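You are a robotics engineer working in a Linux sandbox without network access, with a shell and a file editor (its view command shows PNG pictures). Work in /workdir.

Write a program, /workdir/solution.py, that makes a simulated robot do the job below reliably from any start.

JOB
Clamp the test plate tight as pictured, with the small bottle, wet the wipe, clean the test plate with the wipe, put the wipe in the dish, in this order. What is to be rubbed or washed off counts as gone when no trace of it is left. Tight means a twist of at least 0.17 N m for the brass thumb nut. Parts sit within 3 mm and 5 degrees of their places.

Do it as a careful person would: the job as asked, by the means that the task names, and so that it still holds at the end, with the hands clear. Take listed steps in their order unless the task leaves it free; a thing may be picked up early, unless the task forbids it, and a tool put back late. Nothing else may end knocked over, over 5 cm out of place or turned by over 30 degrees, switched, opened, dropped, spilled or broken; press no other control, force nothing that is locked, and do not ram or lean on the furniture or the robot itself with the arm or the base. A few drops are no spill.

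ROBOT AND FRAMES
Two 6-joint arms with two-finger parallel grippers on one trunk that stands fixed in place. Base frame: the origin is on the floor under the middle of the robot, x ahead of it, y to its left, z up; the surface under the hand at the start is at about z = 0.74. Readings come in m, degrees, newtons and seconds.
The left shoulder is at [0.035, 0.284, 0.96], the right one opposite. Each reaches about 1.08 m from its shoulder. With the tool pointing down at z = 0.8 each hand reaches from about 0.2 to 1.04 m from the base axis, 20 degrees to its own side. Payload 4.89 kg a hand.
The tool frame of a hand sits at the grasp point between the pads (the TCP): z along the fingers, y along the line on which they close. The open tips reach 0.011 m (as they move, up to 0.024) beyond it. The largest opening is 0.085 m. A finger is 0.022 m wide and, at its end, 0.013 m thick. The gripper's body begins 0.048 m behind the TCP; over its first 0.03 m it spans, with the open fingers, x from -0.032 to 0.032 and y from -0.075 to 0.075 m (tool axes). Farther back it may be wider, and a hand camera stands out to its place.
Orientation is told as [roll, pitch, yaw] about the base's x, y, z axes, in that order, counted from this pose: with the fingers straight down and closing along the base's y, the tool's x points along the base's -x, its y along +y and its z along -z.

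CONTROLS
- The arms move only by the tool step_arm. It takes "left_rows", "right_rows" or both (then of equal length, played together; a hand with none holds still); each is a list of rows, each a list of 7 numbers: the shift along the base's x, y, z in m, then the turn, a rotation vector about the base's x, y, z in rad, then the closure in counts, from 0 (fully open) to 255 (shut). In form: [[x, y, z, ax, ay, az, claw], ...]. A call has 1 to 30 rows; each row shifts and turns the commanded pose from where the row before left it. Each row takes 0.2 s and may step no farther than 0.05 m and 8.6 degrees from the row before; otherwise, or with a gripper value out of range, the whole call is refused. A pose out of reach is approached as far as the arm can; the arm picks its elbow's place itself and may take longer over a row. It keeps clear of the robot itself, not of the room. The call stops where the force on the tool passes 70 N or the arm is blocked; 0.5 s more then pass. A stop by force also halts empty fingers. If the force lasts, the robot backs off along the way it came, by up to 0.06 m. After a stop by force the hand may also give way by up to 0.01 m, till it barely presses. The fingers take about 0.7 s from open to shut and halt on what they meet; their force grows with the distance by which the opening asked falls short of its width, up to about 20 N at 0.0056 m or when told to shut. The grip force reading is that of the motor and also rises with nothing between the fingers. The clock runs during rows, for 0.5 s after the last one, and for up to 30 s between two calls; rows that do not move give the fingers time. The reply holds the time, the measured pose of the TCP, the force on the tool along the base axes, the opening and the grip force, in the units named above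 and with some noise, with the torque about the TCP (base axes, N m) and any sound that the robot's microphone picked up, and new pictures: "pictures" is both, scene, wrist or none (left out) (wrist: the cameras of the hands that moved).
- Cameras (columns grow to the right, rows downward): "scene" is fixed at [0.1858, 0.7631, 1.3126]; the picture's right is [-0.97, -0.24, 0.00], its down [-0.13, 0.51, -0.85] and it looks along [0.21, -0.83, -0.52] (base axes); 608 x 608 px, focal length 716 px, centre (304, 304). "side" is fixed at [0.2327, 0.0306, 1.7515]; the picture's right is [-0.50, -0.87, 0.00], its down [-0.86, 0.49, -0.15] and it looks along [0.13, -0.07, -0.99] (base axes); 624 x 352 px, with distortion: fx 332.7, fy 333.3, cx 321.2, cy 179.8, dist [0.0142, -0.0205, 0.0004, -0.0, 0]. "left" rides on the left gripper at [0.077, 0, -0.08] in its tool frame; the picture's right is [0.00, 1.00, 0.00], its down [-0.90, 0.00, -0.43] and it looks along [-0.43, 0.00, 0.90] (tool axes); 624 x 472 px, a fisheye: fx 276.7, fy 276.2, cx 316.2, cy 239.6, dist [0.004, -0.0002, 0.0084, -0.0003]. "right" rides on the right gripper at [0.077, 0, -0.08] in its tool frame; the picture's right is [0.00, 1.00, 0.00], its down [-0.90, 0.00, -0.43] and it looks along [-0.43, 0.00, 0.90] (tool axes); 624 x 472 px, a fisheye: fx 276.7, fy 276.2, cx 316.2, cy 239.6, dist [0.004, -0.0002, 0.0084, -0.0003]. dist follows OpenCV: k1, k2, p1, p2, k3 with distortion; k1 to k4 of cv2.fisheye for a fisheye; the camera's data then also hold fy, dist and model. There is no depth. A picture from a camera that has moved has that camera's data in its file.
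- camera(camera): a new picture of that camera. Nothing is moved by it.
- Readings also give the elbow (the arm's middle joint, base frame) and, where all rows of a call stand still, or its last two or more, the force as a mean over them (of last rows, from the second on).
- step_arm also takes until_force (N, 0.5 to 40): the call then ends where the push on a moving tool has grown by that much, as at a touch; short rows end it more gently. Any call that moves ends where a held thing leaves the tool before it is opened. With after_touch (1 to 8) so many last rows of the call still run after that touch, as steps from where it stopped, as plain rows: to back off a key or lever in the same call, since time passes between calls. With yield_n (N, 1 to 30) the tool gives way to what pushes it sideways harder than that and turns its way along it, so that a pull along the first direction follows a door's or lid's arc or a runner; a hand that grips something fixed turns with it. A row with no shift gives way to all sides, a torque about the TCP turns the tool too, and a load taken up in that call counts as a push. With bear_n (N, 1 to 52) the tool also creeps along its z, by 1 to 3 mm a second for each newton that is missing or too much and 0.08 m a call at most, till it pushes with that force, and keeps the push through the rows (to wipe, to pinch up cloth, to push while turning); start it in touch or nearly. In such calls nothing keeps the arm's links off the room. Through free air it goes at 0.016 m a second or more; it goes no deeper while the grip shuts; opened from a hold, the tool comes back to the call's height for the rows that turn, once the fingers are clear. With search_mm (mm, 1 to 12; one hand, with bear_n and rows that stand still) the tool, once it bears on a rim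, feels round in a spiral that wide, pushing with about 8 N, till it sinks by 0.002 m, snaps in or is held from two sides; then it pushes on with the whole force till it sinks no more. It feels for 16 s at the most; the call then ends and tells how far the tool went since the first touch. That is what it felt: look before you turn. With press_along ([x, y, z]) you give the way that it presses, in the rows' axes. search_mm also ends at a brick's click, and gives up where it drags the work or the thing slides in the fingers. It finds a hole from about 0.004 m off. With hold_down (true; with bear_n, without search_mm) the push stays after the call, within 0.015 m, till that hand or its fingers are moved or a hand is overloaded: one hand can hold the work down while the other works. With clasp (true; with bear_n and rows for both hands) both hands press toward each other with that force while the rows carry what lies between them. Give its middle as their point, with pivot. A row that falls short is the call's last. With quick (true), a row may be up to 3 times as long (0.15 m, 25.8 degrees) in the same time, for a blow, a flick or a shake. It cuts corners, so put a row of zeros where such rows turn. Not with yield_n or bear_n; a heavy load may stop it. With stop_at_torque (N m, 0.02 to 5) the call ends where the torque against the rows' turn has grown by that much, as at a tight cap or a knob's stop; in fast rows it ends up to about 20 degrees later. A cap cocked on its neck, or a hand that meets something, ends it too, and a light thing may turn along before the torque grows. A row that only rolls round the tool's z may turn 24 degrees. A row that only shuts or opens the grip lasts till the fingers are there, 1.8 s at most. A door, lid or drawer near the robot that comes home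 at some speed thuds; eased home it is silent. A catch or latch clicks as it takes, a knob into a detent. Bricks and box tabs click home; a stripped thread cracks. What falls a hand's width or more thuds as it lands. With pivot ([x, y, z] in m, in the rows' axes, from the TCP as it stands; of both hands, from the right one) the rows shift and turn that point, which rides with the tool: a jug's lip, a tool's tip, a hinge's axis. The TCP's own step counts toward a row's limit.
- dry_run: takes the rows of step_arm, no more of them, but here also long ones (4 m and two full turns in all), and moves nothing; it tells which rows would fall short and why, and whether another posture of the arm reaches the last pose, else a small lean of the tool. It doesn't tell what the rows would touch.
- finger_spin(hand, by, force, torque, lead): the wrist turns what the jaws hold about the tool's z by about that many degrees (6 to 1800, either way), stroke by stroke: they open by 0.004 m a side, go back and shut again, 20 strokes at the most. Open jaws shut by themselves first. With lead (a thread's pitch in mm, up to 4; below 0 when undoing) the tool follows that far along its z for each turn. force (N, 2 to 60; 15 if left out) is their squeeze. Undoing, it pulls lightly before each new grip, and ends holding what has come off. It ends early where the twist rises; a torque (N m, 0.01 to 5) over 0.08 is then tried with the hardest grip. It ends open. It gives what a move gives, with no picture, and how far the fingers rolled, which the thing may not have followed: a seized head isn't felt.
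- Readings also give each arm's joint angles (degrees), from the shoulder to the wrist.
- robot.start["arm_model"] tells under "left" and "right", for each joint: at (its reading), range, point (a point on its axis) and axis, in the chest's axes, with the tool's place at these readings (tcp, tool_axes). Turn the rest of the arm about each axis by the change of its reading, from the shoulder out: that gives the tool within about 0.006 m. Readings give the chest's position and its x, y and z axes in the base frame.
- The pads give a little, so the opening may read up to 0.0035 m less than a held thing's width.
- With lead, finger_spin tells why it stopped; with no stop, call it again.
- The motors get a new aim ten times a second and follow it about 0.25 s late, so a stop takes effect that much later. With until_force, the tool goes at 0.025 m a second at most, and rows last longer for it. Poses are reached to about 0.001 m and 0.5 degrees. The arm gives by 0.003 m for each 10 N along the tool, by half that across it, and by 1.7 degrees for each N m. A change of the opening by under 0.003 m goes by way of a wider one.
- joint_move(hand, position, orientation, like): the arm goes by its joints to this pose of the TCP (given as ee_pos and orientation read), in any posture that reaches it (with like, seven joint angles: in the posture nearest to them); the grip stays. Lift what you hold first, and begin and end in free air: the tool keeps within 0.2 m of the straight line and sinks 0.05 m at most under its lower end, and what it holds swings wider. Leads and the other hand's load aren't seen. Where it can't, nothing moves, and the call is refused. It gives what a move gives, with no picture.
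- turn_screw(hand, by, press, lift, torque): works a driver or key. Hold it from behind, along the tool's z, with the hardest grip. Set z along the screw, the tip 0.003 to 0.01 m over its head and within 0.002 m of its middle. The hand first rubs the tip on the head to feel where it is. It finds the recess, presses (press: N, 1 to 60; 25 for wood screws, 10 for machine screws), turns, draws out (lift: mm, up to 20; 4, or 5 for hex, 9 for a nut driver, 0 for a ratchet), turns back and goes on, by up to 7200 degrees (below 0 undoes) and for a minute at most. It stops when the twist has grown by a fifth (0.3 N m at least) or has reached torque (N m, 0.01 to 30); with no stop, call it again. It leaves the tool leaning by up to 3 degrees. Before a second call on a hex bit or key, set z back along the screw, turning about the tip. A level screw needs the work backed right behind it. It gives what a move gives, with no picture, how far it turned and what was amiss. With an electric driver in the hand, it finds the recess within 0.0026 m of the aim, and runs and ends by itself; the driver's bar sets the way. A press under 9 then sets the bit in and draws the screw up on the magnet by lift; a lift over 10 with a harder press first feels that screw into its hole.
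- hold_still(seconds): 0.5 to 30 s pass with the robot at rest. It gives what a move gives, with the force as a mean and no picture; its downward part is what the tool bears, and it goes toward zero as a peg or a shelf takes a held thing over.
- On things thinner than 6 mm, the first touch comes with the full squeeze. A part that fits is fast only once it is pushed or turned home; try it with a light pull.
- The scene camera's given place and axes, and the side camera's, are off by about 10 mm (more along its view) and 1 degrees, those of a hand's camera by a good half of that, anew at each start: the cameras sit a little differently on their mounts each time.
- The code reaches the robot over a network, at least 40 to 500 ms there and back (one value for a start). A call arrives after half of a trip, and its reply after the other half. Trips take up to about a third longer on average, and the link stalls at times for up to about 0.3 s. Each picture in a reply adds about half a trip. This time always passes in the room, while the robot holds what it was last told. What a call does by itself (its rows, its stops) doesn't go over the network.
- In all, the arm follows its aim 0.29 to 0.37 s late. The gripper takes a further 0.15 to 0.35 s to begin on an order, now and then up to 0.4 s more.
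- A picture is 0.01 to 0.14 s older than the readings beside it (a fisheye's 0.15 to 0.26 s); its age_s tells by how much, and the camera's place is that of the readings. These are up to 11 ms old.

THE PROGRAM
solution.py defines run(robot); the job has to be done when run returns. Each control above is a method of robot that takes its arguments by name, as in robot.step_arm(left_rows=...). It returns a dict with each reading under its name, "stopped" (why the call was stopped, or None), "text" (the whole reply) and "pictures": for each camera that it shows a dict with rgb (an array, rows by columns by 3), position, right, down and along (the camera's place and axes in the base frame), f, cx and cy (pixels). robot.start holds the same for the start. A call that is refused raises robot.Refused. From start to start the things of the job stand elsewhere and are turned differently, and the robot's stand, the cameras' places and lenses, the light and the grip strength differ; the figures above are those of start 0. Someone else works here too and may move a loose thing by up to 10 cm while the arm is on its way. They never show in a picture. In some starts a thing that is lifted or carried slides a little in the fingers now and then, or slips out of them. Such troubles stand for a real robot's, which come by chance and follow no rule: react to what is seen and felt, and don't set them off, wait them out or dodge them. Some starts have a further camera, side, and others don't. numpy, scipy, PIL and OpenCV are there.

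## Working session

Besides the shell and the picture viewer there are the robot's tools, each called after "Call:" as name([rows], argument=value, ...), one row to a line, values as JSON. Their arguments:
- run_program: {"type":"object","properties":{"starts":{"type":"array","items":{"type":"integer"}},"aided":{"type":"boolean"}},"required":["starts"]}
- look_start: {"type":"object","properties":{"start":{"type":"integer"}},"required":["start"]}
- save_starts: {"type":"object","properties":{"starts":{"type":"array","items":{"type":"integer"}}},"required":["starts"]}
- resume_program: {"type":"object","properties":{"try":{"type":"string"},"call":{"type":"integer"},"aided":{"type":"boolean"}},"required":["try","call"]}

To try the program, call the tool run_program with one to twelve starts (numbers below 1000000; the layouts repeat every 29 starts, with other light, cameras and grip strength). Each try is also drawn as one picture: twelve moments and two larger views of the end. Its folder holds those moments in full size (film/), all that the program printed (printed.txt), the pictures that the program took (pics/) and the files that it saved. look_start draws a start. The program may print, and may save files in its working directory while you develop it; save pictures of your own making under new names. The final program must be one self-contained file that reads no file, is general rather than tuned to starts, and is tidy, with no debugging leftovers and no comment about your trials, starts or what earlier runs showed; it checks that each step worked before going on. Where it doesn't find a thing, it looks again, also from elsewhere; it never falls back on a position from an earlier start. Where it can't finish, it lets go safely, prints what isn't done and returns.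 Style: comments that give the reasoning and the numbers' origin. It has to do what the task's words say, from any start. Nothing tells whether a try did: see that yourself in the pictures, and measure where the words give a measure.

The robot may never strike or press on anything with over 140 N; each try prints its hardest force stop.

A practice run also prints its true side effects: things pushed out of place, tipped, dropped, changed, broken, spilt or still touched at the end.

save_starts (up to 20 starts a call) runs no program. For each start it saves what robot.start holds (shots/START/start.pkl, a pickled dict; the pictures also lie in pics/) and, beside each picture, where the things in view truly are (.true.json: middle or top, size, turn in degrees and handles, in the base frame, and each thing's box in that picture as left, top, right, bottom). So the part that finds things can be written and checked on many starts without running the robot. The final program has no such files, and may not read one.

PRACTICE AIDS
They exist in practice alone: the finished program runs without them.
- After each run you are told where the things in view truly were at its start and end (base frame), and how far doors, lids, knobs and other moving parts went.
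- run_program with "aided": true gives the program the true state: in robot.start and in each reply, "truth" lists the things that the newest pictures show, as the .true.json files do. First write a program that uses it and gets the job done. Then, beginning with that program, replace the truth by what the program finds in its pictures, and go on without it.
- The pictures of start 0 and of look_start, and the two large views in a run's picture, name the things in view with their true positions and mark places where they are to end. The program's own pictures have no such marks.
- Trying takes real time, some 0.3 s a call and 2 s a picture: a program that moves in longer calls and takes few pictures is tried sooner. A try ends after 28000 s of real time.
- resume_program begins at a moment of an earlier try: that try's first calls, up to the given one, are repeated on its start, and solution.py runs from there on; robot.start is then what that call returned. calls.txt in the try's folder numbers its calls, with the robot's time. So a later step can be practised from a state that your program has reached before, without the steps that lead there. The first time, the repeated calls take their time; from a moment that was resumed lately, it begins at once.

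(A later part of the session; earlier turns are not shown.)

```bash
cd /workdir; cut -c1-200 runs/033_start3/dbg.txt; ls runs/033_start3 runs/033_start3/pics | head -40; ls runs/033_start3/pics | tail -60 | grep png | tr '\n' ' '
```

```text
[13 p7 23s] DBG calibrate right q=1.00 base [ 0.3521 -0.0489  0.74   -0.0213 -0.    ]
[13 p7 23s] DBG find bottle merit 0.78 [ 0.5249 -0.2829  0.74   -0.0213 -0.    ]
[19 p10 36s] DBG calibrate right q=1.00 base [ 0.3521 -0.049   0.74   -0.0132 -0.    ]
[30 p15 58s] DBG calibrate left q=0.95 base [ 0.3524 -0.0488  0.74   -0.1184 -0.    ]
[36 p18 71s] DBG calibrate left q=0.97 base [ 0.3524 -0.0489  0.74   -0.097  -0.    ]
[36 p18 71s] DBG find bottle merit 0.79 [ 0.5253 -0.2838  0.74   -0.097  -0.    ]
[36 p18 71s] DBG find red bar merit 0.83 [ 0.5242  0.1397  0.74   94.6851 -0.    ]
[36 p18 71s] DBG find plate merit 0.82 [  0.3464   0.2097   0.74   -89.4893  -0.    ]
[36 p18 71s] DBG find dish merit 0.80 [ 0.5596 -0.1409  0.74   69.8025 -0.    ]
[36 p18 71s] DBG find wipe merit 0.90 [ 0.3021 -0.26    0.74    7.8751 -0.    ]
[36 p18 71s] DBG find silver bar merit 0.78 [ 0.4617  0.2557  0.74   87.688  -0.    ]
[36 p18 71s] DBG find nut merit 0.91 [ 0.5826  0.1235  0.74   -0.097  -0.    ]
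[36 p18 71s] DBG find nut merit 0.88 [ 0.391  -0.2454  0.74   -0.097  -0.    ]
[36 p18 71s] DBG wedge 0.0000
[37 p18 71s] DBG plan plate left pick [  0.421   0.21    0.768 -89.489  -0.   ] put [  0.427  -0.049   0.784 -90.097  -0.   ] open 0.007
[38 p19 96s] DBG check plate q=0.98 moved [-0.1  0.2  0. ] 0.01
[39 p20 97s] DBG check plate q=0.98 moved [ 0.3 -0.1  0. ] 0.00
[44 p21 106s] DBG hold plate q=0.98 reach 0.003 [  0.5 -73.9 -27.4] [-0.12  0.22] roll -0.05 op 0.0009 f 34.6
[45 p22 109s] DBG hold plate q=0.97 reach 0.003 [  0.2 -73.7 -27.7] [-0.24  0.3 ] roll -0.07 op 0.0009 f 35.0
[47 p22 116s] DBG thread plate try 0 touched True sunk 21.4 at [-0.01 54.84 -0.41] yaw -0.04 F [0.5, -0.1, 0.1]
[51 p23 123s] DBG check plate q=0.94 moved [0.1 0.4 0. ] 0.04
[52 p23 123s] DBG plan silver bar left pick [ 0.462  0.256  0.77  87.688 -0.   ] put [ 0.406 -0.049  0.786 89.903 -0.   ] open 0.034
[53 p24 130s] DBG check silver bar q=0.98 moved [-0.2 -0.1  0. ] -0.06
[54 p25 131s] DBG check silver bar q=0.91 moved [0.3 0.2 0. ] 0.02
[59 p26 140s] DBG hold silver bar q=0.75 reach 0.003 [  0.3   0.2 -29.5] [-0.22 -0.62] roll 0.04 op 0.0219 f 42.7
[60 p27 143s] DBG hold silver bar q=0.85 reach 0.003 [  0.3   0.1 -29.2] [-0.23 -0.22] roll 0.07 op 0.0219 f 43.0
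[63 p27 148s] DBG thread silver bar try 0 touched True sunk 3.9 at [-0.04 -0.17 16.46] yaw -0.03 F [-0.4, -0.3, -2.1]
[64 p28 149s] DBG hold silver bar q=0.85 reach 0.003 [  0.   -0.1 -29.3] [-0.19 -0.21] roll 0.09 op 0.0219 f 42.7
[67 p28 154s] DBG thread silver bar try 1 touched True sunk 4.8 at [-0.51 -0.51 15.62] yaw -0.09 F [-0.7, 1.2, -0.4]
[68 p29 156s] DBG hold silver bar q=0.85 reach 0.003 [  0.2  -0.2 -28.9] [-0.16 -0.29] roll 0.11 op 0.0219 f 43.0
[70 p29 161s] DBG thread silver bar try 2 touched True sunk 8.1 at [ 0.24 -0.39 12.34] yaw 0.04 F [-0.6, 0.6, -1.7]
[74 p30 166s] DBG check silver bar q=0.97 moved [-0.7 -0.4  0. ] -0.06
[75 p30 166s] DBG plan nut left pick [  0.583   0.124   0.77  179.903  -0.   ] put [  0.407   0.011   0.806 -15.097  -0.   ] open 0.037
[77 p31 177s] DBG check nut q=0.64 moved [-0.3 -0.2  0. ] 0.00
[78 p32 179s] DBG check nut q=0.97 moved [-0.2 -0.4  0. ] 0.00
[83 p33 187s] DBG hold nut q=0.94 reach 0.003 [  1.5  -0.5 -29.7] [179.8   0.1] roll -0.00 op 0.0247 f 42.5
[84 p34 193s] DBG hold nut q=0.90 reach 0.003 [  1.8   0.9 -29.7] [179.8   0.1] roll -0.00 op 0.0247 f 42.1
[86 p34 196s] DBG thread nut try 0 touched True sunk 0.8 at [-0.41  0.22  6.6 ] yaw 0.30 F [-0.9, -0.2, 0.0]
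[87 p34 250s] DBG spin None 720.0 6 [  0.4058   0.0103   0.8039 -15.1986   0.2   ] 0.1
[88 p35 252s] DBG nut q=0.92 [-0.11  0.13  4.55]
[90 p35 321s] DBG spin None 1070.0 7 [  0.4058   0.0098   0.8009 175.5031   0.2   ] 0.0
[91 p36 327s] DBG nut q=0.97 [-0.11  0.11  1.66]
[93 p36 367s] DBG spin the twist at the wrist rose to the torque asked for 395.0 5 [ 0.4065  0.01    0.8026  7.0983 -0.5   ] 0.2
[94 p37 369s] DBG nut q=0.97 [-0.04  0.07  0.51]
[97 p37 372s] DBG plan nut left pick [  0.391  -0.245   0.77  179.903  -0.   ] put [  0.406  -0.109   0.806 -15.097  -0.   ] open 0.037
[98 p38 380s] DBG check nut q=0.64 moved [0.5 0.2 0. ] 0.00
[99 p39 381s] DBG check nut q=0.97 moved [-0.5 -0.5  0. ] 0.00
[104 p40 389s] DBG hold nut q=0.94 reach 0.003 [  0.6  -0.5 -31. ] [-180.   -0.] roll 0.30 op 0.0243 f 42.8
[105 p41 395s] DBG hold nut q=0.94 reach 0.003 [  1.1   1.5 -31. ] [-180.   -0.] roll 0.30 op 0.0243 f 43.1
[107 p41 399s] DBG thread nut try 0 touched True sunk 1.2 at [-0.31 -0.43  6.2 ] yaw 0.10 F [1.2, 0.4, 0.1]
[108 p41 442s] DBG spin None 720.0 5 [  0.4062  -0.1098   0.8061 164.6991   0.5   ] 0.0
[109 p42 448s] DBG nut q=0.97 [-0.03  0.15  4.84]
[111 p42 517s] DBG spin None 1080.0 7 [  0.4063  -0.1097   0.8022 164.8976   0.2   ] 0.1
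[112 p43 523s] DBG nut q=0.90 [-0.1   0.04  1.9 ]
[114 p43 563s] DBG spin the twist at the wrist rose to the torque asked for 380.0 5 [  0.4061  -0.1101   0.8019 -42.699   -0.3   ] 0.1
[115 p44 565s] DBG nut q=0.97 [0.02 0.19 1.19]
[118 p44 567s] DBG plan red bar left pick [ 0.526  0.12   0.768 94.685 -0.   ] put [ 0.289 -0.069  0.785 89.903 -0.   ] open 0.030
[119 p45 572s] DBG check red bar q=0.95 moved [-0.6  0.6  0. ] 0.07
[120 p46 574s] DBG check red bar q=0.95 moved [-0.4  0.1  0. ] -0.01
[125 p47 582s] DBG hold red bar q=0.91 reach 0.003 [ 20.1  -0.  -24.7] [-0.06  0.38] roll 0.03 op 0.018 f 42.8
[126 p48 585s] DBG hold red bar q=0.91 reach 0.003 [ 20.1  -0.1 -24.1] [-0.04  0.07] roll 0.04 op 0.018 f 43.4
[129 p48 589s] DBG thread red bar try 0 touched True sunk -2.6 at [ 0.47 -0.26 13.48] yaw 0.06 F [-0.8, 0.5, -0.8]
[130 p49 590s] DBG hold red bar q=0.91 reach 0.003 [ 19.9  -0.1 -24.2] [-0.09  0.14] roll 0.05 op 0.018 f 42.9
[132 p49 593s] DBG thread red bar try 1 touched True sunk -3.0 at [ 0.1  -0.3  13.86] yaw 0.00 F [-0.5, 0.1, -0.2]
[133 p50 594s] DBG hold red bar q=0.91 reach 0.003 [ 19.9  -0.2 -24.3] [-0.03  0.11] roll 0.06 op 0.018 f 42.2
[135 p50 597s] DBG thread red bar try 2 touched True sunk -3.1 at [ 0.25 -0.37 13.95] yaw -0.04 F [0.0, 0.3, -1.4]
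[136 p51 598s] DBG hold red bar q=0.91 reach 0.003 [ 20.3  -0.4 -24.4] [-0.07  0.12] roll 0.07 op 0.018 f 42.4
[138 p51 602s] DBG thread red bar try 3 touched True sunk 1.5 at [ 0.89 -0.08  9.44] yaw 0.03 F [0.1, -0.1, -1.2]
[139 p52 604s] DBG hold red bar q=0.91 reach 0.003 [ 19.7  -0.2 -27.1] [-0.15  1.76] roll 0.07 op 0.018 f 43.4
[142 p52 607s] DBG thread red bar try 4 touched True sunk -2.8 at [-0.11 -0.26 13.74] yaw -0.05 F [-0.4, -0.1, -1.2]
[143 p53 608s] DBG hold red bar q=0.91 reach 0.003 [ 19.7   0.1 -27.3] [-0.1   1.94] roll 0.07 op 0.018 f 42.7
[145 p53 611s] DBG thread red bar try 5 touched True sunk -3.2 at [ 0.47 -0.22 14.07] yaw 0.00 F [-0.3, -0.6, -0.6]
[146 p54 612s] DBG hold red bar q=0.91 reach 0.003 [ 19.8  -0.2 -27.3] [-0.13  2.01] roll 0.08 op 0.018 f 42.8
[148 p54 617s] DBG heard snap
[148 p54 617s] DBG thread red bar try 6 touched True sunk 6.6 at [-0.08  0.33  4.28] yaw -0.23 F [0.9, 0.7, -0.4]
[154 p54 631s] DBG press height 0.4 F [0.6, 0.3, 0.6]
[155 p54 632s] DBG sounds snap
[157 p55 634s] DBG check red bar q=0.95 moved [-0.4  0.2  0. ] -0.18
[159 p56 637s] DBG check wipe q=0.97 moved [0.5 1.2 0. ] -0.09
[159 p56 637s] DBG shades from above [1.25 1.29 1.33]
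[161 p57 640s] DBG check bottle q=0.79 moved [-1.8  0.6  0. ] 0.00
[193 p57 640s] Trouble: no way to take the bottle
[195 p58 659s] DBG check wipe q=0.97 moved [-0.2 -0.6  0. ] 0.04
[195 p58 659s] DBG shades from above [1.27 1.31 1.38]
[197 p59 662s] DBG check bottle q=0.90 moved [0.3 0.3 0. ] 0.00
[231 p59 662s] Trouble: no way to take the bottle
[233 p60 684s] DBG check wipe q=0.97 moved [0.3 0.3 0. ] -0.01
[233 p60 684s] DBG shades from above [1.24 1.28 1.34]
[235 p61 687s] DBG check bottle q=0.88 moved [ 0.4 -0.2  0. ] 0.00
[270 p61 687s] Trouble: no way to take the bottle
[272 p62 706s] DBG check wipe q=0.97 moved [-0.2  0.3  0. ] 0.09
[272 p62 706s] DBG shades from above [1.4  1.45 1.56]
[274 p63 709s] DBG check bottle q=0.90 moved [0.2 0.1 0. ] 0.00
[310 p63 709s] Trouble: no way to take the bottle
[312 p64 731s] DBG check wipe q=0.95 moved [ 0.1 -0.5  0. ] -0.10
[312 p64 731s] DBG shades from above [1.27 1.31 1.38]
[314 p65 735s] DBG check bottle q=0.69 moved [-0.9 -0.5  0. ] 0.00
[349 p65 735s] Trouble: no way to take the bottle
[351 p66 757s] DBG check wipe q=0.97 moved [-0.1 -0.   0. ] 0.08
[351 p66 757s] DBG shades from above [1.25 1.29 1.34]
[354 p67 767s] DBG check bottle q=0.90 moved [ 1.  -0.3  0. ] 0.00
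[360 p67 781s] DBG plan bottle right [   0.557   -0.217    0.868 -116.097  -60.   ] [  0.291  -0.248   0.898 -45.    -60.   ] [   0.542   -0.279    0.828 -116.097  -60.   ]
[361 p68 787s] DBG cap 1.00 0.00 [0.  0.  0.  0.  0.  0.  1.  1.  1.  1.  1.  1.  1.  1.  1.  1.  1.  1.
 1.  1.  0.8 0.  0.  0.  0.  0.  0.  0. ]
[364 p68 792s] DBG squeeze 101 0.0518 0.0
[365 p68 794s] DBG squeeze 105 0.0505 0.0
[366 p68 796s] DBG squeeze 109 0.0487 0.0
[367 p68 798s] DBG squeeze 113 0.0487 2.7
[368 p68 799s] DBG squeeze 117 0.0487 12.1
[370 p69 804s] DBG check wipe q=0.58 moved [0.3 1.7 0. ] -0.46
[372 p69 811s] DBG squeeze 121 0.0486 16.6
[375 p70 820s] DBG wet 16.6 [0.63 0.67 0.97] 1.3007585
[379 p71 830s] DBG cap 1.00 0.00 [0.  0.  0.  0.  0.  0.  1.  1.  1.  1.  1.  1.  1.  1.  1.  1.  1.  1.
 1.  1.  1.  0.1 0.  0.  0.  0.  0.  0. ]
[383 p71 836s] DBG plan wipe left pick [ 0.302 -0.258  0.752 97.442 -0.   ] put [ 0.347  0.029  0.781 89.987 -0.   ] open 0.085
[384 p72 842s] DBG check wipe q=0.68 moved [-0.7 -1.1  0. ] 0.06
[385 p73 844s] DBG check wipe q=0.49 moved [-0.8  0.1  0. ] 0.26
[385 p73 844s] DBG find wipe merit 0.45 [ 0.3011 -0.2587  0.74    7.7602 -0.    ]
[385 p73 844s] DBG shades [0.76 0.82 0.87]
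[389 p74 866s] DBG pinch 0.0247 2.5
[397 p76 883s] DBG smear [0.178 0.309 0.363] 1.0
[405 p77 909s] DBG smear [-0.023  0.014  0.024] 1.0
[413 p78 935s] DBG smear [-0.021  0.018  0.025] 1.0
[415 p79 938s] DBG check dish q=0.93 moved [ 0.  -0.1  0. ] 0.06
[416 p79 938s] DBG plan wipe left pick [ 0.348  0.029  0.778 89.903 -0.   ] put [  0.56   -0.141   0.768 129.862  -0.   ] open 0.053
[420 p80 949s] DBG stopped stopped in row 6 (left hand): the held thing left the tool; the commanded pose is now the measured one
[420 p80 949s] Trouble: stopped in row 6 (left hand): the held thing left the tool; the commanded pose is now the measured one
[424 p81 955s] DBG check dish q=0.93 moved [0.1 0.1 0. ] 0.00
[425 p81 955s] DBG plan wipe left pick [  0.348   0.029   0.778 -90.097  -0.   ] put [   0.56    -0.141    0.768 -170.138   -0.   ] open 0.053
[430 p83 976s] DBG pinch 0.0224 3.4
[431 p84 981s] DBG check dish q=0.67 moved [-0.5 -0.7  0. ] -0.13
[439 p85 1000s] Done.
[439 p85 1000s] DBG cpu 125
runs/033_start3:
calls.txt
dbg.txt
film
film.png
fits.pkl
pics
printed.txt
solution.py

runs/033_start3/pics:
000_left.json
000_left.png
000_right.json
000_right.png
000_scene.json
000_scene.png
000_side.json
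000_side.png
001_right.json
001_right.png
002_left.json
002_left.png
006_right.json
006_right.png
009_right.json
009_right.png
011_right.json
011_right.png
014_right.json
014_right.png
016_right.json
016_right.png
019_right.json
019_right.png
021_right.json
021_right.png
024_right.json
024_right.png
028_left.json
192_left.png 194_left.png 228_left.png 230_left.png 267_left.png 269_left.png 307_left.png 309_left.png 347_left.png 349_left.png 387_left.png 390_right.png 398_right.png 407_right.png 413_right.png 417_right.png 422_left.png 423_left.png 428_left.png 429_left.png 436_left.png 444_left.png 453_left.png 455_left.png 457_left.png 464_left.png 466_left.png 471_left.png 472_left.png 479_left.png 
```

View /workdir/start0/pics/000_scene.png

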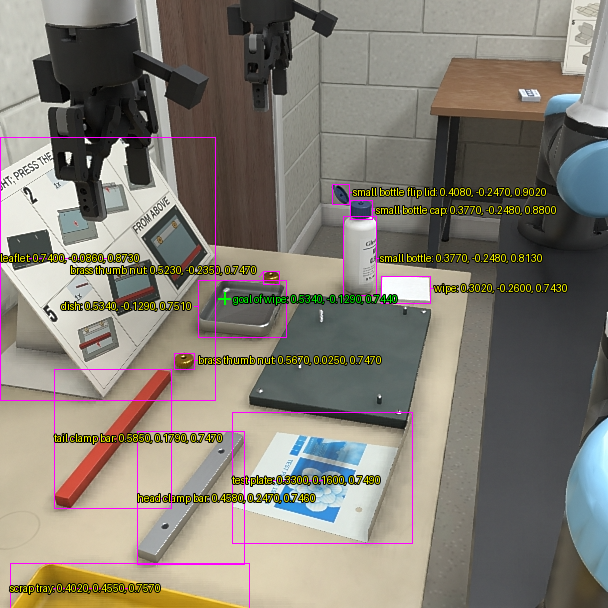

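```bash
cd /workdir; for r in 033_start1 033_start14; do echo == $r; grep -E "thread|hold|spin|nut q|Trouble|squeeze|heard|press|cap" runs/$r/dbg.txt | cut -c1-170 | sed 's/DBG //' | head -70; done
```

```text
== 033_start1
[44 p21 109s] hold plate q=0.98 reach 0.003 [ -0.3 -75.  -27.9] [-0.2 -0.1] roll 0.01 op 0.0008 f 18.9
[45 p22 112s] hold plate q=0.96 reach 0.003 [ -0.3 -74.9 -28. ] [-0.16 -0.01] roll 0.00 op 0.0008 f 18.0
[47 p22 120s] thread plate try 0 touched True sunk 21.3 at [-0.15 54.79 -0.27] yaw -0.05 F [-0.3, 0.1, 0.3]
[60 p26 144s] hold silver bar q=0.85 reach 0.003 [  1.    1.3 -29.5] [ 0.02 -0.4 ] roll 0.01 op 0.022 f 26.2
[61 p27 148s] hold silver bar q=0.85 reach 0.003 [ -0.1   0.8 -29.1] [-0.03 -0.29] roll 0.01 op 0.022 f 25.5
[64 p27 152s] thread silver bar try 0 touched True sunk 0.6 at [-0.76 -0.56 19.77] yaw -0.01 F [0.4, 0.6, -1.1]
[65 p28 153s] hold silver bar q=0.85 reach 0.003 [ -0.    1.2 -28.8] [-0.03 -0.21] roll 0.00 op 0.022 f 25.5
[67 p28 157s] thread silver bar try 1 touched True sunk 0.0 at [-0.39 -0.72 20.37] yaw -0.21 F [0.1, 0.5, -1.2]
[68 p29 158s] hold silver bar q=0.90 reach 0.003 [  0.5   1.  -29.3] [-0.1  -0.34] roll 0.01 op 0.022 f 26.4
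[70 p29 162s] thread silver bar try 2 touched True sunk 0.9 at [ 0.19 -0.8  19.52] yaw 0.12 F [0.6, -0.2, -0.9]
[71 p30 163s] hold silver bar q=0.85 reach 0.003 [  0.5   0.9 -29. ] [-0.06 -0.35] roll 0.02 op 0.022 f 25.2
[73 p30 166s] thread silver bar try 3 touched True sunk 1.4 at [ 0.1   0.05 18.99] yaw -0.04 F [1.2, 0.0, -1.2]
[74 p31 168s] hold silver bar q=0.85 reach 0.003 [  0.1   1.  -28.9] [-0.09 -0.21] roll 0.01 op 0.022 f 26.1
[76 p31 171s] thread silver bar try 4 touched True sunk 0.6 at [-0.72 -0.25 19.82] yaw 0.13 F [-0.1, 1.3, 0.0]
[77 p32 173s] hold silver bar q=0.85 reach 0.003 [  0.2   1.  -29.1] [-0.14 -0.24] roll -0.01 op 0.022 f 25.6
[79 p32 178s] thread silver bar try 5 touched True sunk 8.5 at [ 0.54 -0.58 11.91] yaw -0.12 F [0.4, -0.9, 0.5]
[85 p34 190s] check nut q=0.97 moved [-0.6  0.   0. ] 0.00
[86 p35 192s] check nut q=0.97 moved [-0.   0.2  0. ] 0.00
[91 p36 200s] hold nut q=0.94 reach 0.003 [ -0.4  -1.1 -30.6] [15.28 -0.22] roll 0.04 op 0.0248 f 25.7
[92 p37 203s] hold nut q=0.94 reach 0.003 [ -0.8  -0.8 -30.6] [15.28 -0.22] roll 0.04 op 0.0248 f 25.8
[94 p37 206s] thread nut try 0 touched True sunk 1.1 at [0.33 0.3  6.3 ] yaw -0.08 F [0.2, -0.1, 0.3]
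[95 p37 249s] spin None 720.0 5 [  0.5067   0.01     0.8052 179.5005   0.1   ] 0.0
[96 p38 255s] nut q=0.97 [-0.11  0.18  4.36]
[98 p38 323s] spin None 1080.0 7 [  0.5061   0.0101   0.7995 179.5     -0.    ] 0.1
[99 p39 329s] nut q=0.86 [-0.09  0.38  1.96]
[101 p39 368s] spin the twist at the wrist rose to the torque asked for 382.0 5 [  0.506    0.01     0.8015 -47.9     -0.    ] 0.0
[102 p40 370s] nut q=0.97 [-0.1   0.23  0.68]
[109 p42 387s] cap 1.00 0.00 [0. 0. 0. 0. 0. 0. 1. 1. 1. 1. 1. 1. 1. 1. 1. 1. 1. 1. 1. 1. 1. 1. 0. 0.
[112 p42 392s] squeeze 101 0.0518 0.1
[113 p42 394s] squeeze 105 0.0498 0.2
[114 p42 395s] squeeze 109 0.0629 0.8
[114 p42 395s] Trouble: the bottle is not between the fingers
[131 p49 432s] cap 1.00 0.00 [0.  0.  0.  0.  0.  0.  1.  1.  1.  1.  1.  1.  1.  1.  1.  1.  1.  1.
[134 p49 438s] squeeze 101 0.0512 0.0
[135 p49 438s] squeeze 105 0.0512 0.1
[136 p49 440s] squeeze 109 0.0492 0.4
[137 p49 442s] squeeze 113 0.0488 3.7
[138 p49 443s] squeeze 117 0.0488 7.5
[143 p50 453s] cap 1.00 0.00 [0.  0.  0.  0.  0.  0.  1.  1.  1.  1.  1.  1.  1.  1.  1.  1.  1.  1.
[145 p51 460s] check nut q=0.97 moved [-3.6 -0.1  0. ] 0.00
[146 p52 462s] check nut q=0.97 moved [0.3 0.3 0. ] 0.00
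[151 p53 471s] hold nut q=0.95 reach 0.003 [ -0.6   0.1 -29. ] [-30.02  -0.04] roll 0.14 op 0.0249 f 25.6
[152 p54 473s] hold nut q=0.95 reach 0.003 [ -0.5   0.1 -29. ] [-30.02  -0.04] roll 0.14 op 0.0249 f 26.0
[154 p54 476s] thread nut try 0 touched True sunk 1.2 at [0.02 0.39 6.2 ] yaw 0.12 F [0.3, 1.1, 0.2]
[155 p54 519s] spin None 720.0 5 [   0.5061   -0.11      0.8031 -135.3986    0.2   ] 0.1
[156 p55 525s] nut q=0.97 [0.01 0.01 5.09]
[158 p55 592s] spin None 1080.0 7 [   0.5055   -0.1101    0.7988 -135.1063    0.4   ] 0.1
[159 p56 598s] nut q=0.97 [-0.06  0.06  1.77]
[161 p56 628s] spin the twist at the wrist rose to the torque asked for 355.0 4 [   0.5057   -0.1104    0.8013 -106.799    -0.2   ] 0.0
[162 p57 633s] nut q=0.97 [-0.17  0.15  0.9 ]
[172 p60 649s] hold red bar q=0.91 reach 0.003 [ 20.9   1.  -24.8] [-0.31  0.23] roll 0.19 op 0.0182 f 26.0
[173 p61 653s] hold red bar q=0.91 reach 0.003 [ 20.9   0.9 -23.5] [-0.22  0.07] roll 0.19 op 0.0182 f 25.7
[177 p61 659s] heard snap
[177 p61 659s] thread red bar try 0 touched True sunk 6.2 at [-0.18  0.27  4.68] yaw 0.10 F [-1.3, -1.9, -2.1]
[183 p61 672s] press height 1.0 F [0.3, -0.3, 0.5]
[218 p64 681s] Trouble: the left hand has no clear way
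[250 p66 700s] Trouble: the left hand has no clear way
[268 p68 730s] Trouble: the left hand has no clear way
[279 p70 754s] Trouble: the left hand has no clear way
[290 p72 766s] Trouble: the left hand has no clear way
[299 p74 783s] Trouble: the left hand has no clear way
[306 p76 802s] cap 1.00 0.00 [0. 0. 0. 0. 0. 0. 1. 1. 1. 1. 1. 1. 1. 1. 1. 1. 1. 1. 1. 1. 1. 1. 0. 0.
[309 p76 808s] squeeze 101 0.0512 0.1
[310 p76 809s] squeeze 105 0.0498 0.1
[311 p76 811s] squeeze 109 0.0491 0.3
[312 p76 812s] squeeze 113 0.0487 10.4
[317 p77 822s] cap 1.00 0.00 [0.  0.  0.  0.  0.  0.5 1.  1.  1.  1.  1.  1.  1.  1.  1.  1.  1.  1.
== 033_start14
[44 p21 123s] hold plate q=0.98 reach 0.003 [  0.2 -75.3 -26.9] [-0.15 -0.02] roll 0.00 op 0.0012 f 25.5
[45 p22 127s] hold plate q=0.97 reach 0.003 [  0.3 -75.3 -27.3] [-0.12  0.07] roll -0.03 op 0.0012 f 25.2
[49 p22 138s] thread plate try 0 touched True sunk 21.8 at [-0.16 54.17 -0.79] yaw -0.12 F [0.5, -0.2, -0.7]
[62 p26 168s] hold silver bar q=0.78 reach 0.003 [ -0.2   0.8 -29.6] [-0.08 -0.57] roll -0.11 op 0.0219 f 33.2
[63 p27 171s] hold silver bar q=0.85 reach 0.003 [  0.    0.9 -29.4] [-0.19 -0.24] roll -0.14 op 0.0219 f 32.7
[66 p27 177s] thread silver bar try 0 touched True sunk 1.5 at [ 0.33 -0.49 18.93] yaw 0.12 F [0.6, 0.8, -0.8]
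[67 p28 179s] hold silver bar q=0.85 reach 0.003 [ -0.    0.8 -29.5] [-0.19 -0.16] roll -0.17 op 0.0219 f 33.3
[69 p28 185s] thread silver bar try 1 touched True sunk 8.7 at [ 0.08 -0.67 11.74] yaw -0.08 F [-0.5, -0.5, -1.0]
[75 p30 198s] check nut q=0.64 moved [-0.6  0.2  0. ] 0.00
[76 p31 200s] check nut q=0.00 moved [0. 0. 0.] 0.00
[76 p31 200s] Trouble: the nut is not where it was
[79 p32 208s] check nut q=0.00 moved [0. 0. 0.] 0.00
[79 p32 208s] Trouble: the nut is not where it was
[81 p33 217s] check nut q=0.68 moved [-0.2 -0.1  0. ] 0.00
[82 p34 219s] check nut q=0.97 moved [ 0.2 -0.4  0. ] 0.00
[87 p35 229s] hold nut q=0.94 reach 0.003 [  0.   -0.9 -31.3] [89.8 -0.1] roll 0.10 op 0.0246 f 33.5
[88 p36 236s] hold nut q=0.94 reach 0.003 [ -1.3   1.  -31.3] [89.8 -0.1] roll 0.10 op 0.0246 f 32.5
[90 p36 240s] thread nut try 0 touched True sunk 0.4 at [ 0.11 -0.35  7.  ] yaw 0.30 F [0.1, 0.4, -0.3]
[91 p37 241s] hold nut q=0.94 reach 0.003 [ -1.3   1.  -31.3] [89.8 -0.1] roll 0.10 op 0.0242 f 32.5
[93 p37 245s] thread nut try 1 touched True sunk 0.2 at [ 0.17 -0.18  7.2 ] yaw 0.20 F [0.4, -0.1, 0.8]
[94 p38 247s] hold nut q=0.94 reach 0.003 [ -1.7   1.  -31.3] [89.8 -0.1] roll 0.10 op 0.0242 f 32.6
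[96 p38 251s] thread nut try 2 touched True sunk -0.2 at [0.03 0.21 7.6 ] yaw -0.10 F [0.0, 0.1, -0.4]
[97 p39 252s] hold nut q=0.93 reach 0.003 [ -1.8   1.1 -31.3] [89.8 -0.1] roll 0.10 op 0.0242 f 32.4
[99 p39 256s] thread nut try 3 touched True sunk -0.5 at [0.21 0.52 7.9 ] yaw 0.10 F [0.7, 0.1, 0.0]
[100 p40 258s] hold nut q=0.94 reach 0.003 [ -1.9   0.9 -31.3] [89.8 -0.1] roll 0.10 op 0.0242 f 32.6
[102 p40 262s] thread nut try 4 touched True sunk -0.8 at [0.28 0.13 8.2 ] yaw -0.10 F [-0.6, -0.5, -0.3]
[103 p41 263s] hold nut q=0.94 reach 0.003 [ -2.6   0.9 -31.3] [89.8 -0.1] roll 0.10 op 0.0242 f 33.3
[105 p41 267s] thread nut try 5 touched True sunk -1.0 at [0.03 0.5  8.4 ] yaw -0.10 F [1.5, -1.8, 0.2]
[106 p42 269s] hold nut q=0.94 reach 0.003 [ -3.2   0.9 -31.3] [89.8 -0.1] roll 0.10 op 0.0242 f 32.9
[108 p42 272s] thread nut try 6 touched True sunk -1.5 at [0.11 1.07 8.9 ] yaw 0.10 F [0.4, 0.5, 1.1]
[109 p43 274s] hold nut q=0.94 reach 0.003 [ -3.2   0.8 -31.3] [89.8 -0.1] roll 0.10 op 0.0242 f 32.6
[111 p43 278s] thread nut try 7 touched True sunk -2.5 at [-0.1  -0.76  9.9 ] yaw 0.00 F [-1.4, -0.5, -0.3]
[112 p44 279s] hold nut q=0.58 reach 0.003 [ -4.2   0.6 -31.3] [89.8 -0.1] roll 0.10 op 0.0242 f 32.6
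[114 p44 283s] thread nut try 8 touched True sunk -2.8 at [ 0.16  0.29 10.2 ] yaw 0.20 F [0.4, -0.3, 0.2]
[115 p45 284s] hold nut q=0.59 reach 0.003 [ -4.7   0.9 -31.3] [89.8 -0.1] roll 0.10 op 0.0242 f 33.1
[117 p45 288s] thread nut try 9 touched True sunk -3.2 at [-0.37  0.67 10.6 ] yaw -0.10 F [-0.7, 0.5, -1.3]
[118 p46 289s] hold nut q=0.57 reach 0.003 [ -4.9   1.1 -31.3] [89.8 -0.1] roll 0.10 op 0.0242 f 32.4
[120 p46 293s] thread nut try 10 touched True sunk -3.8 at [ 0.34 -0.25 11.2 ] yaw 0.00 F [-0.2, -0.6, -0.4]
[121 p47 294s] hold nut q=0.57 reach 0.003 [ -5.8   1.  -31.3] [89.8 -0.1] roll 0.10 op 0.0242 f 32.4
[123 p47 298s] thread nut try 11 touched True sunk -3.7 at [ 0.05  1.81 11.11] yaw 0.10 F [0.0, -0.7, 0.7]
[124 p48 299s] hold nut q=0.86 reach 0.003 [ -7.8   0.5 -31.3] [89.8 -0.1] roll 0.10 op 0.0 f 22.7
[125 p48 301s] Trouble: stopped in row 2 (left hand): the held thing left the tool; the commanded pose is now the measured one
[147 p58 350s] Trouble: the nut is not to be seen
[168 p68 399s] Trouble: the nut is not to be seen
[189 p78 446s] Trouble: the nut is not to be seen
```

```bash
cd /workdir; for r in runs/0{1,2}*; do if grep -qiE "bottle|squeeze|pour" $r/solution.py 2>/dev/null && grep -qE "pour|squeez|tilt" $r/solution.py; then echo == $r; wc -l $r/printed.txt; fi; done; grep -lE "squeez|pour" dev/e*.py
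```

```text
== runs/012_start3
18 runs/012_start3/printed.txt
== runs/013_start3
31 runs/013_start3/printed.txt
== runs/014_start3
43 runs/014_start3/printed.txt
```

```bash
cd /workdir; for r in 012 013 014; do echo == $r; cut -c1-220 runs/${r}_start3/printed.txt | tail -32; done; sed -n 1,200p runs/014_start3/solution.py | tail -40
```

```text
== 012
press t 314.7 [0.2891, -0.0493, 0.7853] [0.0, -0.1, 90.2] F [0.1, -0.6, -0.1] T [0.06, -0.03, -0.1] op 0.0181 43.1 stop stopped in row 11 (left hand): the force on the tool changed by as much as was asked; the commanded 
truth tail clamp bar [0.289, -0.05, 0.764] -90.0 0
grip t 316.2 [0.2891, -0.0493, 0.7853] [0.0, -0.1, 90.3] F [0.4, -0.6, 0.6] T [0.01, -0.04, 0.0] op 0.0321 0.0 stop  []
grip t 318.9 [0.2885, -0.0492, 0.8639] [0.0, -0.1, 90.2] F [-0.5, -0.1, 0.4] T [0.01, -0.01, 0.04] op 0.0851 0.1 stop  []
a t 325.2 [0.5245, -0.4002, 0.9996] [0.2, 0.1, 90.1] F [0.2, 0.5, -0.1] T [0.04, 0.0, 0.0] op 0.0854 0.0 stop  []
pre t 327.5 [0.5249, -0.3569, 0.8672] [-0.4, -60.0, 90.2] F [-0.4, 0.2, -0.2] T [0.0, 0.0, 0.01] op 0.0854 0.0 stop  []
truth small bottle [0.524, -0.283, 0.813] -145.0 0
[-33.5, 20.0, 0.0, 120.4, 97.0, 43.6, -142.8]
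at t 331.0 [0.5241, -0.2879, 0.8272] [-0.2, -60.0, 90.1] F [0.1, 0.6, -0.3] T [0.0, -0.01, 0.03] op 0.0854 0.0 stop  []
truth small bottle [0.524, -0.283, 0.813] -145.0 0
grip t 333.7 [0.5241, -0.2879, 0.8273] [-0.2, -60.0, 90.1] F [0.0, 0.0, -0.3] T [-0.01, 0.01, -0.03] op 0.0532 0.1 stop  []
grip t 335.3 [0.5241, -0.2879, 0.8273] [-0.2, -60.0, 90.1] F [0.2, 0.2, 0.1] T [0.02, -0.04, 0.02] op 0.0496 0.2 stop  []
grip t 337.0 [0.5241, -0.2879, 0.8273] [-0.2, -60.0, 90.1] F [-0.5, -0.6, 0.4] T [0.0, -0.01, -0.02] op 0.0497 0.0 stop  []
grip t 338.6 [0.5241, -0.2879, 0.8273] [-0.2, -60.0, 90.1] F [0.0, -0.3, -0.2] T [-0.01, 0.01, -0.01] op 0.0489 5.0 stop  []
grip t 339.8 [0.5242, -0.2879, 0.8273] [-0.2, -60.0, 90.0] F [1.5, -0.5, 0.5] T [-0.01, 0.01, -0.01] op 0.0489 12.0 stop  []
lift t 342.5 [0.5242, -0.2877, 0.9269] [-0.2, -60.0, 90.1] F [-0.5, -0.6, -1.0] T [0.02, 0.0, -0.01] op 0.0489 12.1 stop  []
[-0.25, 0.08, -1.47]
truth small bottle [0.524, -0.283, 0.913] -145.0 0
== 013
solution.py:64: RuntimeWarning: invalid value encountered in arccos
  x.rows(h,rows,tag); print('tilt',np.degrees(np.arccos((R@ax)[2])).round(),x.last['right_joint angles'])
tilt nan [-45.0, -22.3, 0.0, 150.3, 77.0, 52.1, -153.5]
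tilt 76.0 [-46.8, -22.7, 0.0, 152.5, 78.2, 54.0, -144.5]
hold t 358.1 [0.2924, -0.2639, 0.9012] [17.6, -58.3, 70.0] F [0.3, -0.2, -2.5] T [0.02, -0.04, -0.05] op 0.0488 11.8 stop  []
[0.09, 0.04, -1.6]
[{'name': 'wipe', 'centre': [0.302, -0.26, 0.743], 'corners': [[0.259, -0.228, 0.743], [0.27, -0.303, 0.743], [0.345, -0.292, 0.743], [0.334, -0.217, 0.743]], 'top_z': 0.744}]
tilt 107.0 [-39.4, -14.9, 0.0, 154.1, 91.3, 48.3, -93.7]
hold t 362.4 [0.3087, -0.2428, 0.8784] [54.8, -29.6, 19.5] F [-0.1, 0.9, -0.9] T [0.01, -0.03, -0.01] op 0.0488 12.2 stop  []
[-0.06, -0.04, -1.41]
[{'name': 'wipe', 'centre': [0.302, -0.26, 0.743], 'corners': [[0.259, -0.228, 0.743], [0.27, -0.303, 0.743], [0.345, -0.292, 0.743], [0.334, -0.217, 0.743]], 'top_z': 0.744}]
tilt 120.0 [-31.8, -5.2, 0.0, 150.0, 102.0, 42.9, -40.8]
hold t 366.8 [0.3504, -0.2338, 0.874] [59.6, 9.3, -5.0] F [-0.3, 0.0, -1.4] T [-0.03, 0.01, 0.0] op 0.0488 12.0 stop  []
[0.13, -0.07, -1.52]
[{'name': 'wipe', 'centre': [0.302, -0.26, 0.743], 'corners': [[0.259, -0.228, 0.743], [0.27, -0.303, 0.743], [0.345, -0.292, 0.743], [0.334, -0.217, 0.743]], 'top_z': 0.744}]
grip t 368.6 [0.3504, -0.2337, 0.8737] [59.5, 9.3, -5.0] F [0.0, 0.8, -1.4] T [0.0, -0.01, -0.03] op 0.0488 16.8 stop  []
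hold t 370.6 [0.3504, -0.2337, 0.8737] [59.5, 9.3, -5.0] F [0.0, -0.3, -1.3] T [-0.01, -0.05, 0.0] op 0.0488 16.3 stop  []
[-0.04, 0.01, -1.58]
[{'name': 'wipe', 'centre': [0.302, -0.26, 0.743], 'corners': [[0.259, -0.228, 0.743], [0.27, -0.303, 0.743], [0.345, -0.292, 0.743], [0.334, -0.217, 0.743]], 'top_z': 0.744}]
grip t 372.4 [0.3504, -0.2336, 0.8734] [59.5, 9.2, -5.0] F [0.9, 0.7, -1.8] T [-0.07, 0.03, 0.01] op 0.0488 25.4 stop  []
hold t 374.5 [0.3504, -0.2336, 0.8734] [59.5, 9.2, -5.0] F [0.4, -0.8, -2.3] T [-0.04, 0.0, -0.01] op 0.0488 24.8 stop  []
[-0.11, 0.02, -1.55]
[{'name': 'wipe', 'centre': [0.302, -0.26, 0.743], 'corners': [[0.259, -0.228, 0.743], [0.27, -0.303, 0.743], [0.345, -0.292, 0.743], [0.334, -0.217, 0.743]], 'top_z': 0.744}]
grip t 376.2 [0.3504, -0.2335, 0.8739] [59.5, 9.2, -5.0] F [-0.4, -0.3, -1.2] T [-0.01, -0.03, 0.01] op 0.0488 41.6 stop  []
hold t 378.3 [0.3504, -0.2335, 0.8739] [59.5, 9.2, -5.0] F [0.1, -0.1, -1.3] T [-0.04, -0.01, -0.02] op 0.0488 41.7 stop  []
[-0.05, 0.0, -1.57]
[{'name': 'wipe', 'centre': [0.302, -0.26, 0.743], 'corners': [[0.259, -0.228, 0.743], [0.27, -0.303, 0.743], [0.345, -0.292, 0.743], [0.334, -0.217, 0.743]], 'top_z': 0.744}]
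grip t 380.1 [0.3504, -0.2335, 0.8735] [59.9, 9.1, -4.9] F [-0.1, -0.7, -1.4] T [0.0, -0.03, 0.0] op 0.0488 10.9 stop  []
hold t 382.1 [0.3504, -0.2335, 0.8735] [59.9, 9.1, -4.9] F [0.3, 0.7, -0.8] T [-0.02, -0.05, 0.0] op 0.0488 10.8 stop  []
[-0.09, -0.09, -1.34]
[{'name': 'wipe', 'centre': [0.302, -0.26, 0.743], 'corners': [[0.259, -0.228, 0.743], [0.27, -0.303, 0.743], [0.345, -0.292, 0.743], [0.334, -0.217, 0.743]], 'top_z': 0.744}]
== 014
[0.02, 0.07, -1.37]
[{'name': 'wipe', 'centre': [0.302, -0.26, 0.743], 'corners': [[0.259, -0.228, 0.743], [0.27, -0.303, 0.743], [0.345, -0.292, 0.743], [0.334, -0.217, 0.743]], 'top_z': 0.744}]
to t 363.4 [0.3027, -0.3146, 0.8385] [0.4, 60.1, 90.5] F [-0.3, -0.2, -1.1] T [0.02, 0.01, -0.01] op 0.0488 12.2 stop  []
[32.7, 15.1, 0.0, 135.8, 107.8, 136.9, -38.1]
hold t 365.5 [0.3026, -0.3148, 0.8384] [0.4, 60.0, 90.5] F [-0.4, 0.2, -1.7] T [0.0, 0.01, 0.02] op 0.0488 11.4 stop  []
[0.02, 0.14, -1.43]
[{'name': 'wipe', 'centre': [0.302, -0.26, 0.743], 'corners': [[0.259, -0.228, 0.743], [0.27, -0.303, 0.743], [0.345, -0.292, 0.743], [0.334, -0.217, 0.743]], 'top_z': 0.743}]
to t 367.1 [0.3032, -0.2984, 0.8446] [-0.2, 80.3, 90.1] F [0.6, -0.3, -1.6] T [-0.01, 0.03, 0.0] op 0.0488 12.0 stop  []
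[38.1, 29.2, 0.0, 123.7, 78.5, 141.1, -12.2]
hold t 369.2 [0.3033, -0.2985, 0.8445] [-0.1, 80.3, 90.2] F [0.0, 0.8, -1.4] T [0.02, 0.01, -0.03] op 0.0488 12.3 stop  []
[-0.09, 0.0, -1.57]
[{'name': 'wipe', 'centre': [0.302, -0.26, 0.742], 'corners': [[0.259, -0.228, 0.743], [0.27, -0.303, 0.743], [0.345, -0.292, 0.743], [0.334, -0.217, 0.743]], 'top_z': 0.743}]
grip t 371.0 [0.3033, -0.2985, 0.8443] [-0.1, 80.3, 90.2] F [0.3, -0.1, -1.5] T [-0.01, 0.0, -0.01] op 0.0488 16.7 stop  []
hold t 373.1 [0.3033, -0.2985, 0.8443] [-0.1, 80.3, 90.2] F [-1.1, 1.2, -1.6] T [0.04, 0.03, -0.01] op 0.0488 16.8 stop  []
[0.05, 0.05, -1.43]
[{'name': 'wipe', 'centre': [0.302, -0.26, 0.742], 'corners': [[0.259, -0.228, 0.743], [0.27, -0.303, 0.743], [0.345, -0.292, 0.743], [0.334, -0.217, 0.743]], 'top_z': 0.743}]
grip t 374.8 [0.3033, -0.2986, 0.8451] [-0.1, 80.3, 90.2] F [0.0, -1.2, -1.5] T [0.01, -0.03, -0.03] op 0.0488 24.5 stop  []
hold t 376.9 [0.3033, -0.2986, 0.8451] [-0.1, 80.3, 90.2] F [-0.1, 0.5, -1.7] T [0.03, -0.01, -0.01] op 0.0488 25.0 stop  []
[-0.09, -0.07, -1.28]
[{'name': 'wipe', 'centre': [0.302, -0.26, 0.742], 'corners': [[0.259, -0.228, 0.743], [0.27, -0.303, 0.743], [0.345, -0.292, 0.743], [0.334, -0.217, 0.743]], 'top_z': 0.743}]
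grip t 378.7 [0.3033, -0.2986, 0.8449] [-0.1, 80.3, 90.2] F [-0.6, -0.4, -1.2] T [0.01, 0.0, 0.01] op 0.0488 41.4 stop  []
hold t 380.8 [0.3033, -0.2986, 0.8449] [-0.1, 80.3, 90.2] F [-0.3, 0.0, -1.7] T [0.03, 0.0, 0.0] op 0.0488 41.5 stop  []
[-0.08, -0.13, -1.07]
[{'name': 'wipe', 'centre': [0.302, -0.26, 0.742], 'corners': [[0.259, -0.228, 0.742], [0.27, -0.303, 0.743], [0.345, -0.292, 0.743], [0.334, -0.217, 0.742]], 'top_z': 0.743}]
grip t 381.8 [0.3033, -0.2986, 0.8449] [-0.1, 80.3, 90.2] F [1.0, -0.3, -1.7] T [-0.04, 0.01, 0.01] op 0.0488 41.6 stop  []
hold t 383.9 [0.3033, -0.2986, 0.8449] [-0.1, 80.3, 90.2] F [0.0, 0.2, -0.9] T [0.0, 0.0, 0.04] op 0.0488 41.1 stop  []
[0.04, 0.14, -1.42]
[{'name': 'wipe', 'centre': [0.302, -0.26, 0.742], 'corners': [[0.259, -0.228, 0.742], [0.27, -0.303, 0.743], [0.345, -0.292, 0.743], [0.334, -0.217, 0.742]], 'top_z': 0.743}]
grip t 385.6 [0.3033, -0.2986, 0.8447] [-0.1, 80.3, 90.2] F [0.0, -0.6, -1.7] T [0.02, 0.01, -0.01] op 0.0488 10.5 stop  []
hold t 387.7 [0.3033, -0.2986, 0.8447] [-0.1, 80.3, 90.2] F [0.4, -0.5, -1.1] T [-0.02, -0.01, 0.02] op 0.0488 11.0 stop  []
[-0.13, 0.06, -1.09]
[{'name': 'wipe', 'centre': [0.302, -0.26, 0.742], 'corners': [[0.259, -0.228, 0.742], [0.27, -0.303, 0.743], [0.345, -0.292, 0.743], [0.334, -0.217, 0.742]], 'top_z': 0.743}]
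        pickle.dump(s.log,open('log.pkl','wb'))
        return p
def _still(s,h,n=1): return s.rows(h,[[0]*6+[s.claw[h]]]*n,'still')
X.still=_still
def _fine(s,h,p,R,tol=0.0002,tries=6):
    s.go(h,p,R); s.still(h)
    for i in range(tries):
        p0,Rc=s.pose(h); d=np.array(p)-p0; w=Rot.from_matrix(R@Rc.T).as_rotvec()
        if np.linalg.norm(d[:2])<tol and abs(d[2])<0.0006 and np.linalg.norm(w)<0.003: break
        s.rows(h,[[*d,*w,s.claw[h]],[0]*6+[s.claw[h]],[0]*6+[s.claw[h]]],'fine')
X.fine=_fine
def _truth(s,name,h='left',near=None):
    s.pic(h); t=[t for t in s.log[-1]['truth'] if t['name']==name]
    if near is not None: t.sort(key=lambda t:np.hypot(*(np.array(t['centre'][:2])-near)))
    print('truth',name,t[0]['centre'],t[0].get('yaw'),t[0].get('tilt')); return t[0]
X.truth=_truth
def uv(yaw): a=np.radians(yaw); return np.array([np.cos(a),np.sin(a),0]),np.array([-np.sin(a),np.cos(a),0])
def run(robot):
    x=X(robot); h='right'; x.claw[h]=116
    p,R=x.pose(h); noz=(np.array([0.524,-0.283,0.993])-p)@R; ax=R[2,:]
    print(x.pose('left')[0],x.last['left_orientation'],x.last['left_joint angles'])
    def to(n,R,tag='to'):
        p0,Rc=x.cmd.get(h) or x.pose(h); n0=p0+Rc@noz; w=Rot.from_matrix(R@Rc.T).as_rotvec()
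        k=int(max(1,np.ceil(np.linalg.norm(w)/.13),np.ceil(np.linalg.norm(n-n0)/.03))); rows=[]
        for i in range(1,k+1):
            Ri=Rot.from_rotvec(w*i/k).as_matrix()@Rc; pi=n0+(n-n0)*i/k-Ri@noz; rows.append([*(pi-p0),*(w/k),x.claw[h]]); p0=pi
        x.rows(h,rows,tag); print(x.last['right_joint angles'])
    W=np.array([.302,-.26,0])
    def look():
        x.keep(robot.hold_still(seconds=1.5),'hold',h); print(x.last['right_mean force']); x.pic('left'); print([t for t in x.log[-1]['truth'] if t['name']=='wipe' or t['name'] not in('test plate','head clamp bar','tail clamp bar','brass thumb nut','small bottle','small bottle cap','small bottle flip lid','dish','leaflet','waste')])
    to(np.array([.45,-.26,1.0]),ori(0,-30,90))
    to(np.array([.35,-.26,.95]),ori(0,0,90))
    to(W+[0,0,.87],ori(0,30,90))
    x.go('left',R=ori(0,0,0),tag='l'); x.go('left',[.58,.0,.95],ori(0,0,-80),tag='l'); x.go('left',[0.48,-0.21,0.85],ori(0,-20,-160),tag='l')
    look()
    to(W+[0,0,.80],ori(0,60,90)); look()
    to(W+[0,0,.79],ori(0,80,90)); look()
    for c in(120,126,140,255):
        x.grip(h,c); look()
    x.grip(h,116); look(); x.pic(h); x.pic('scene')
```

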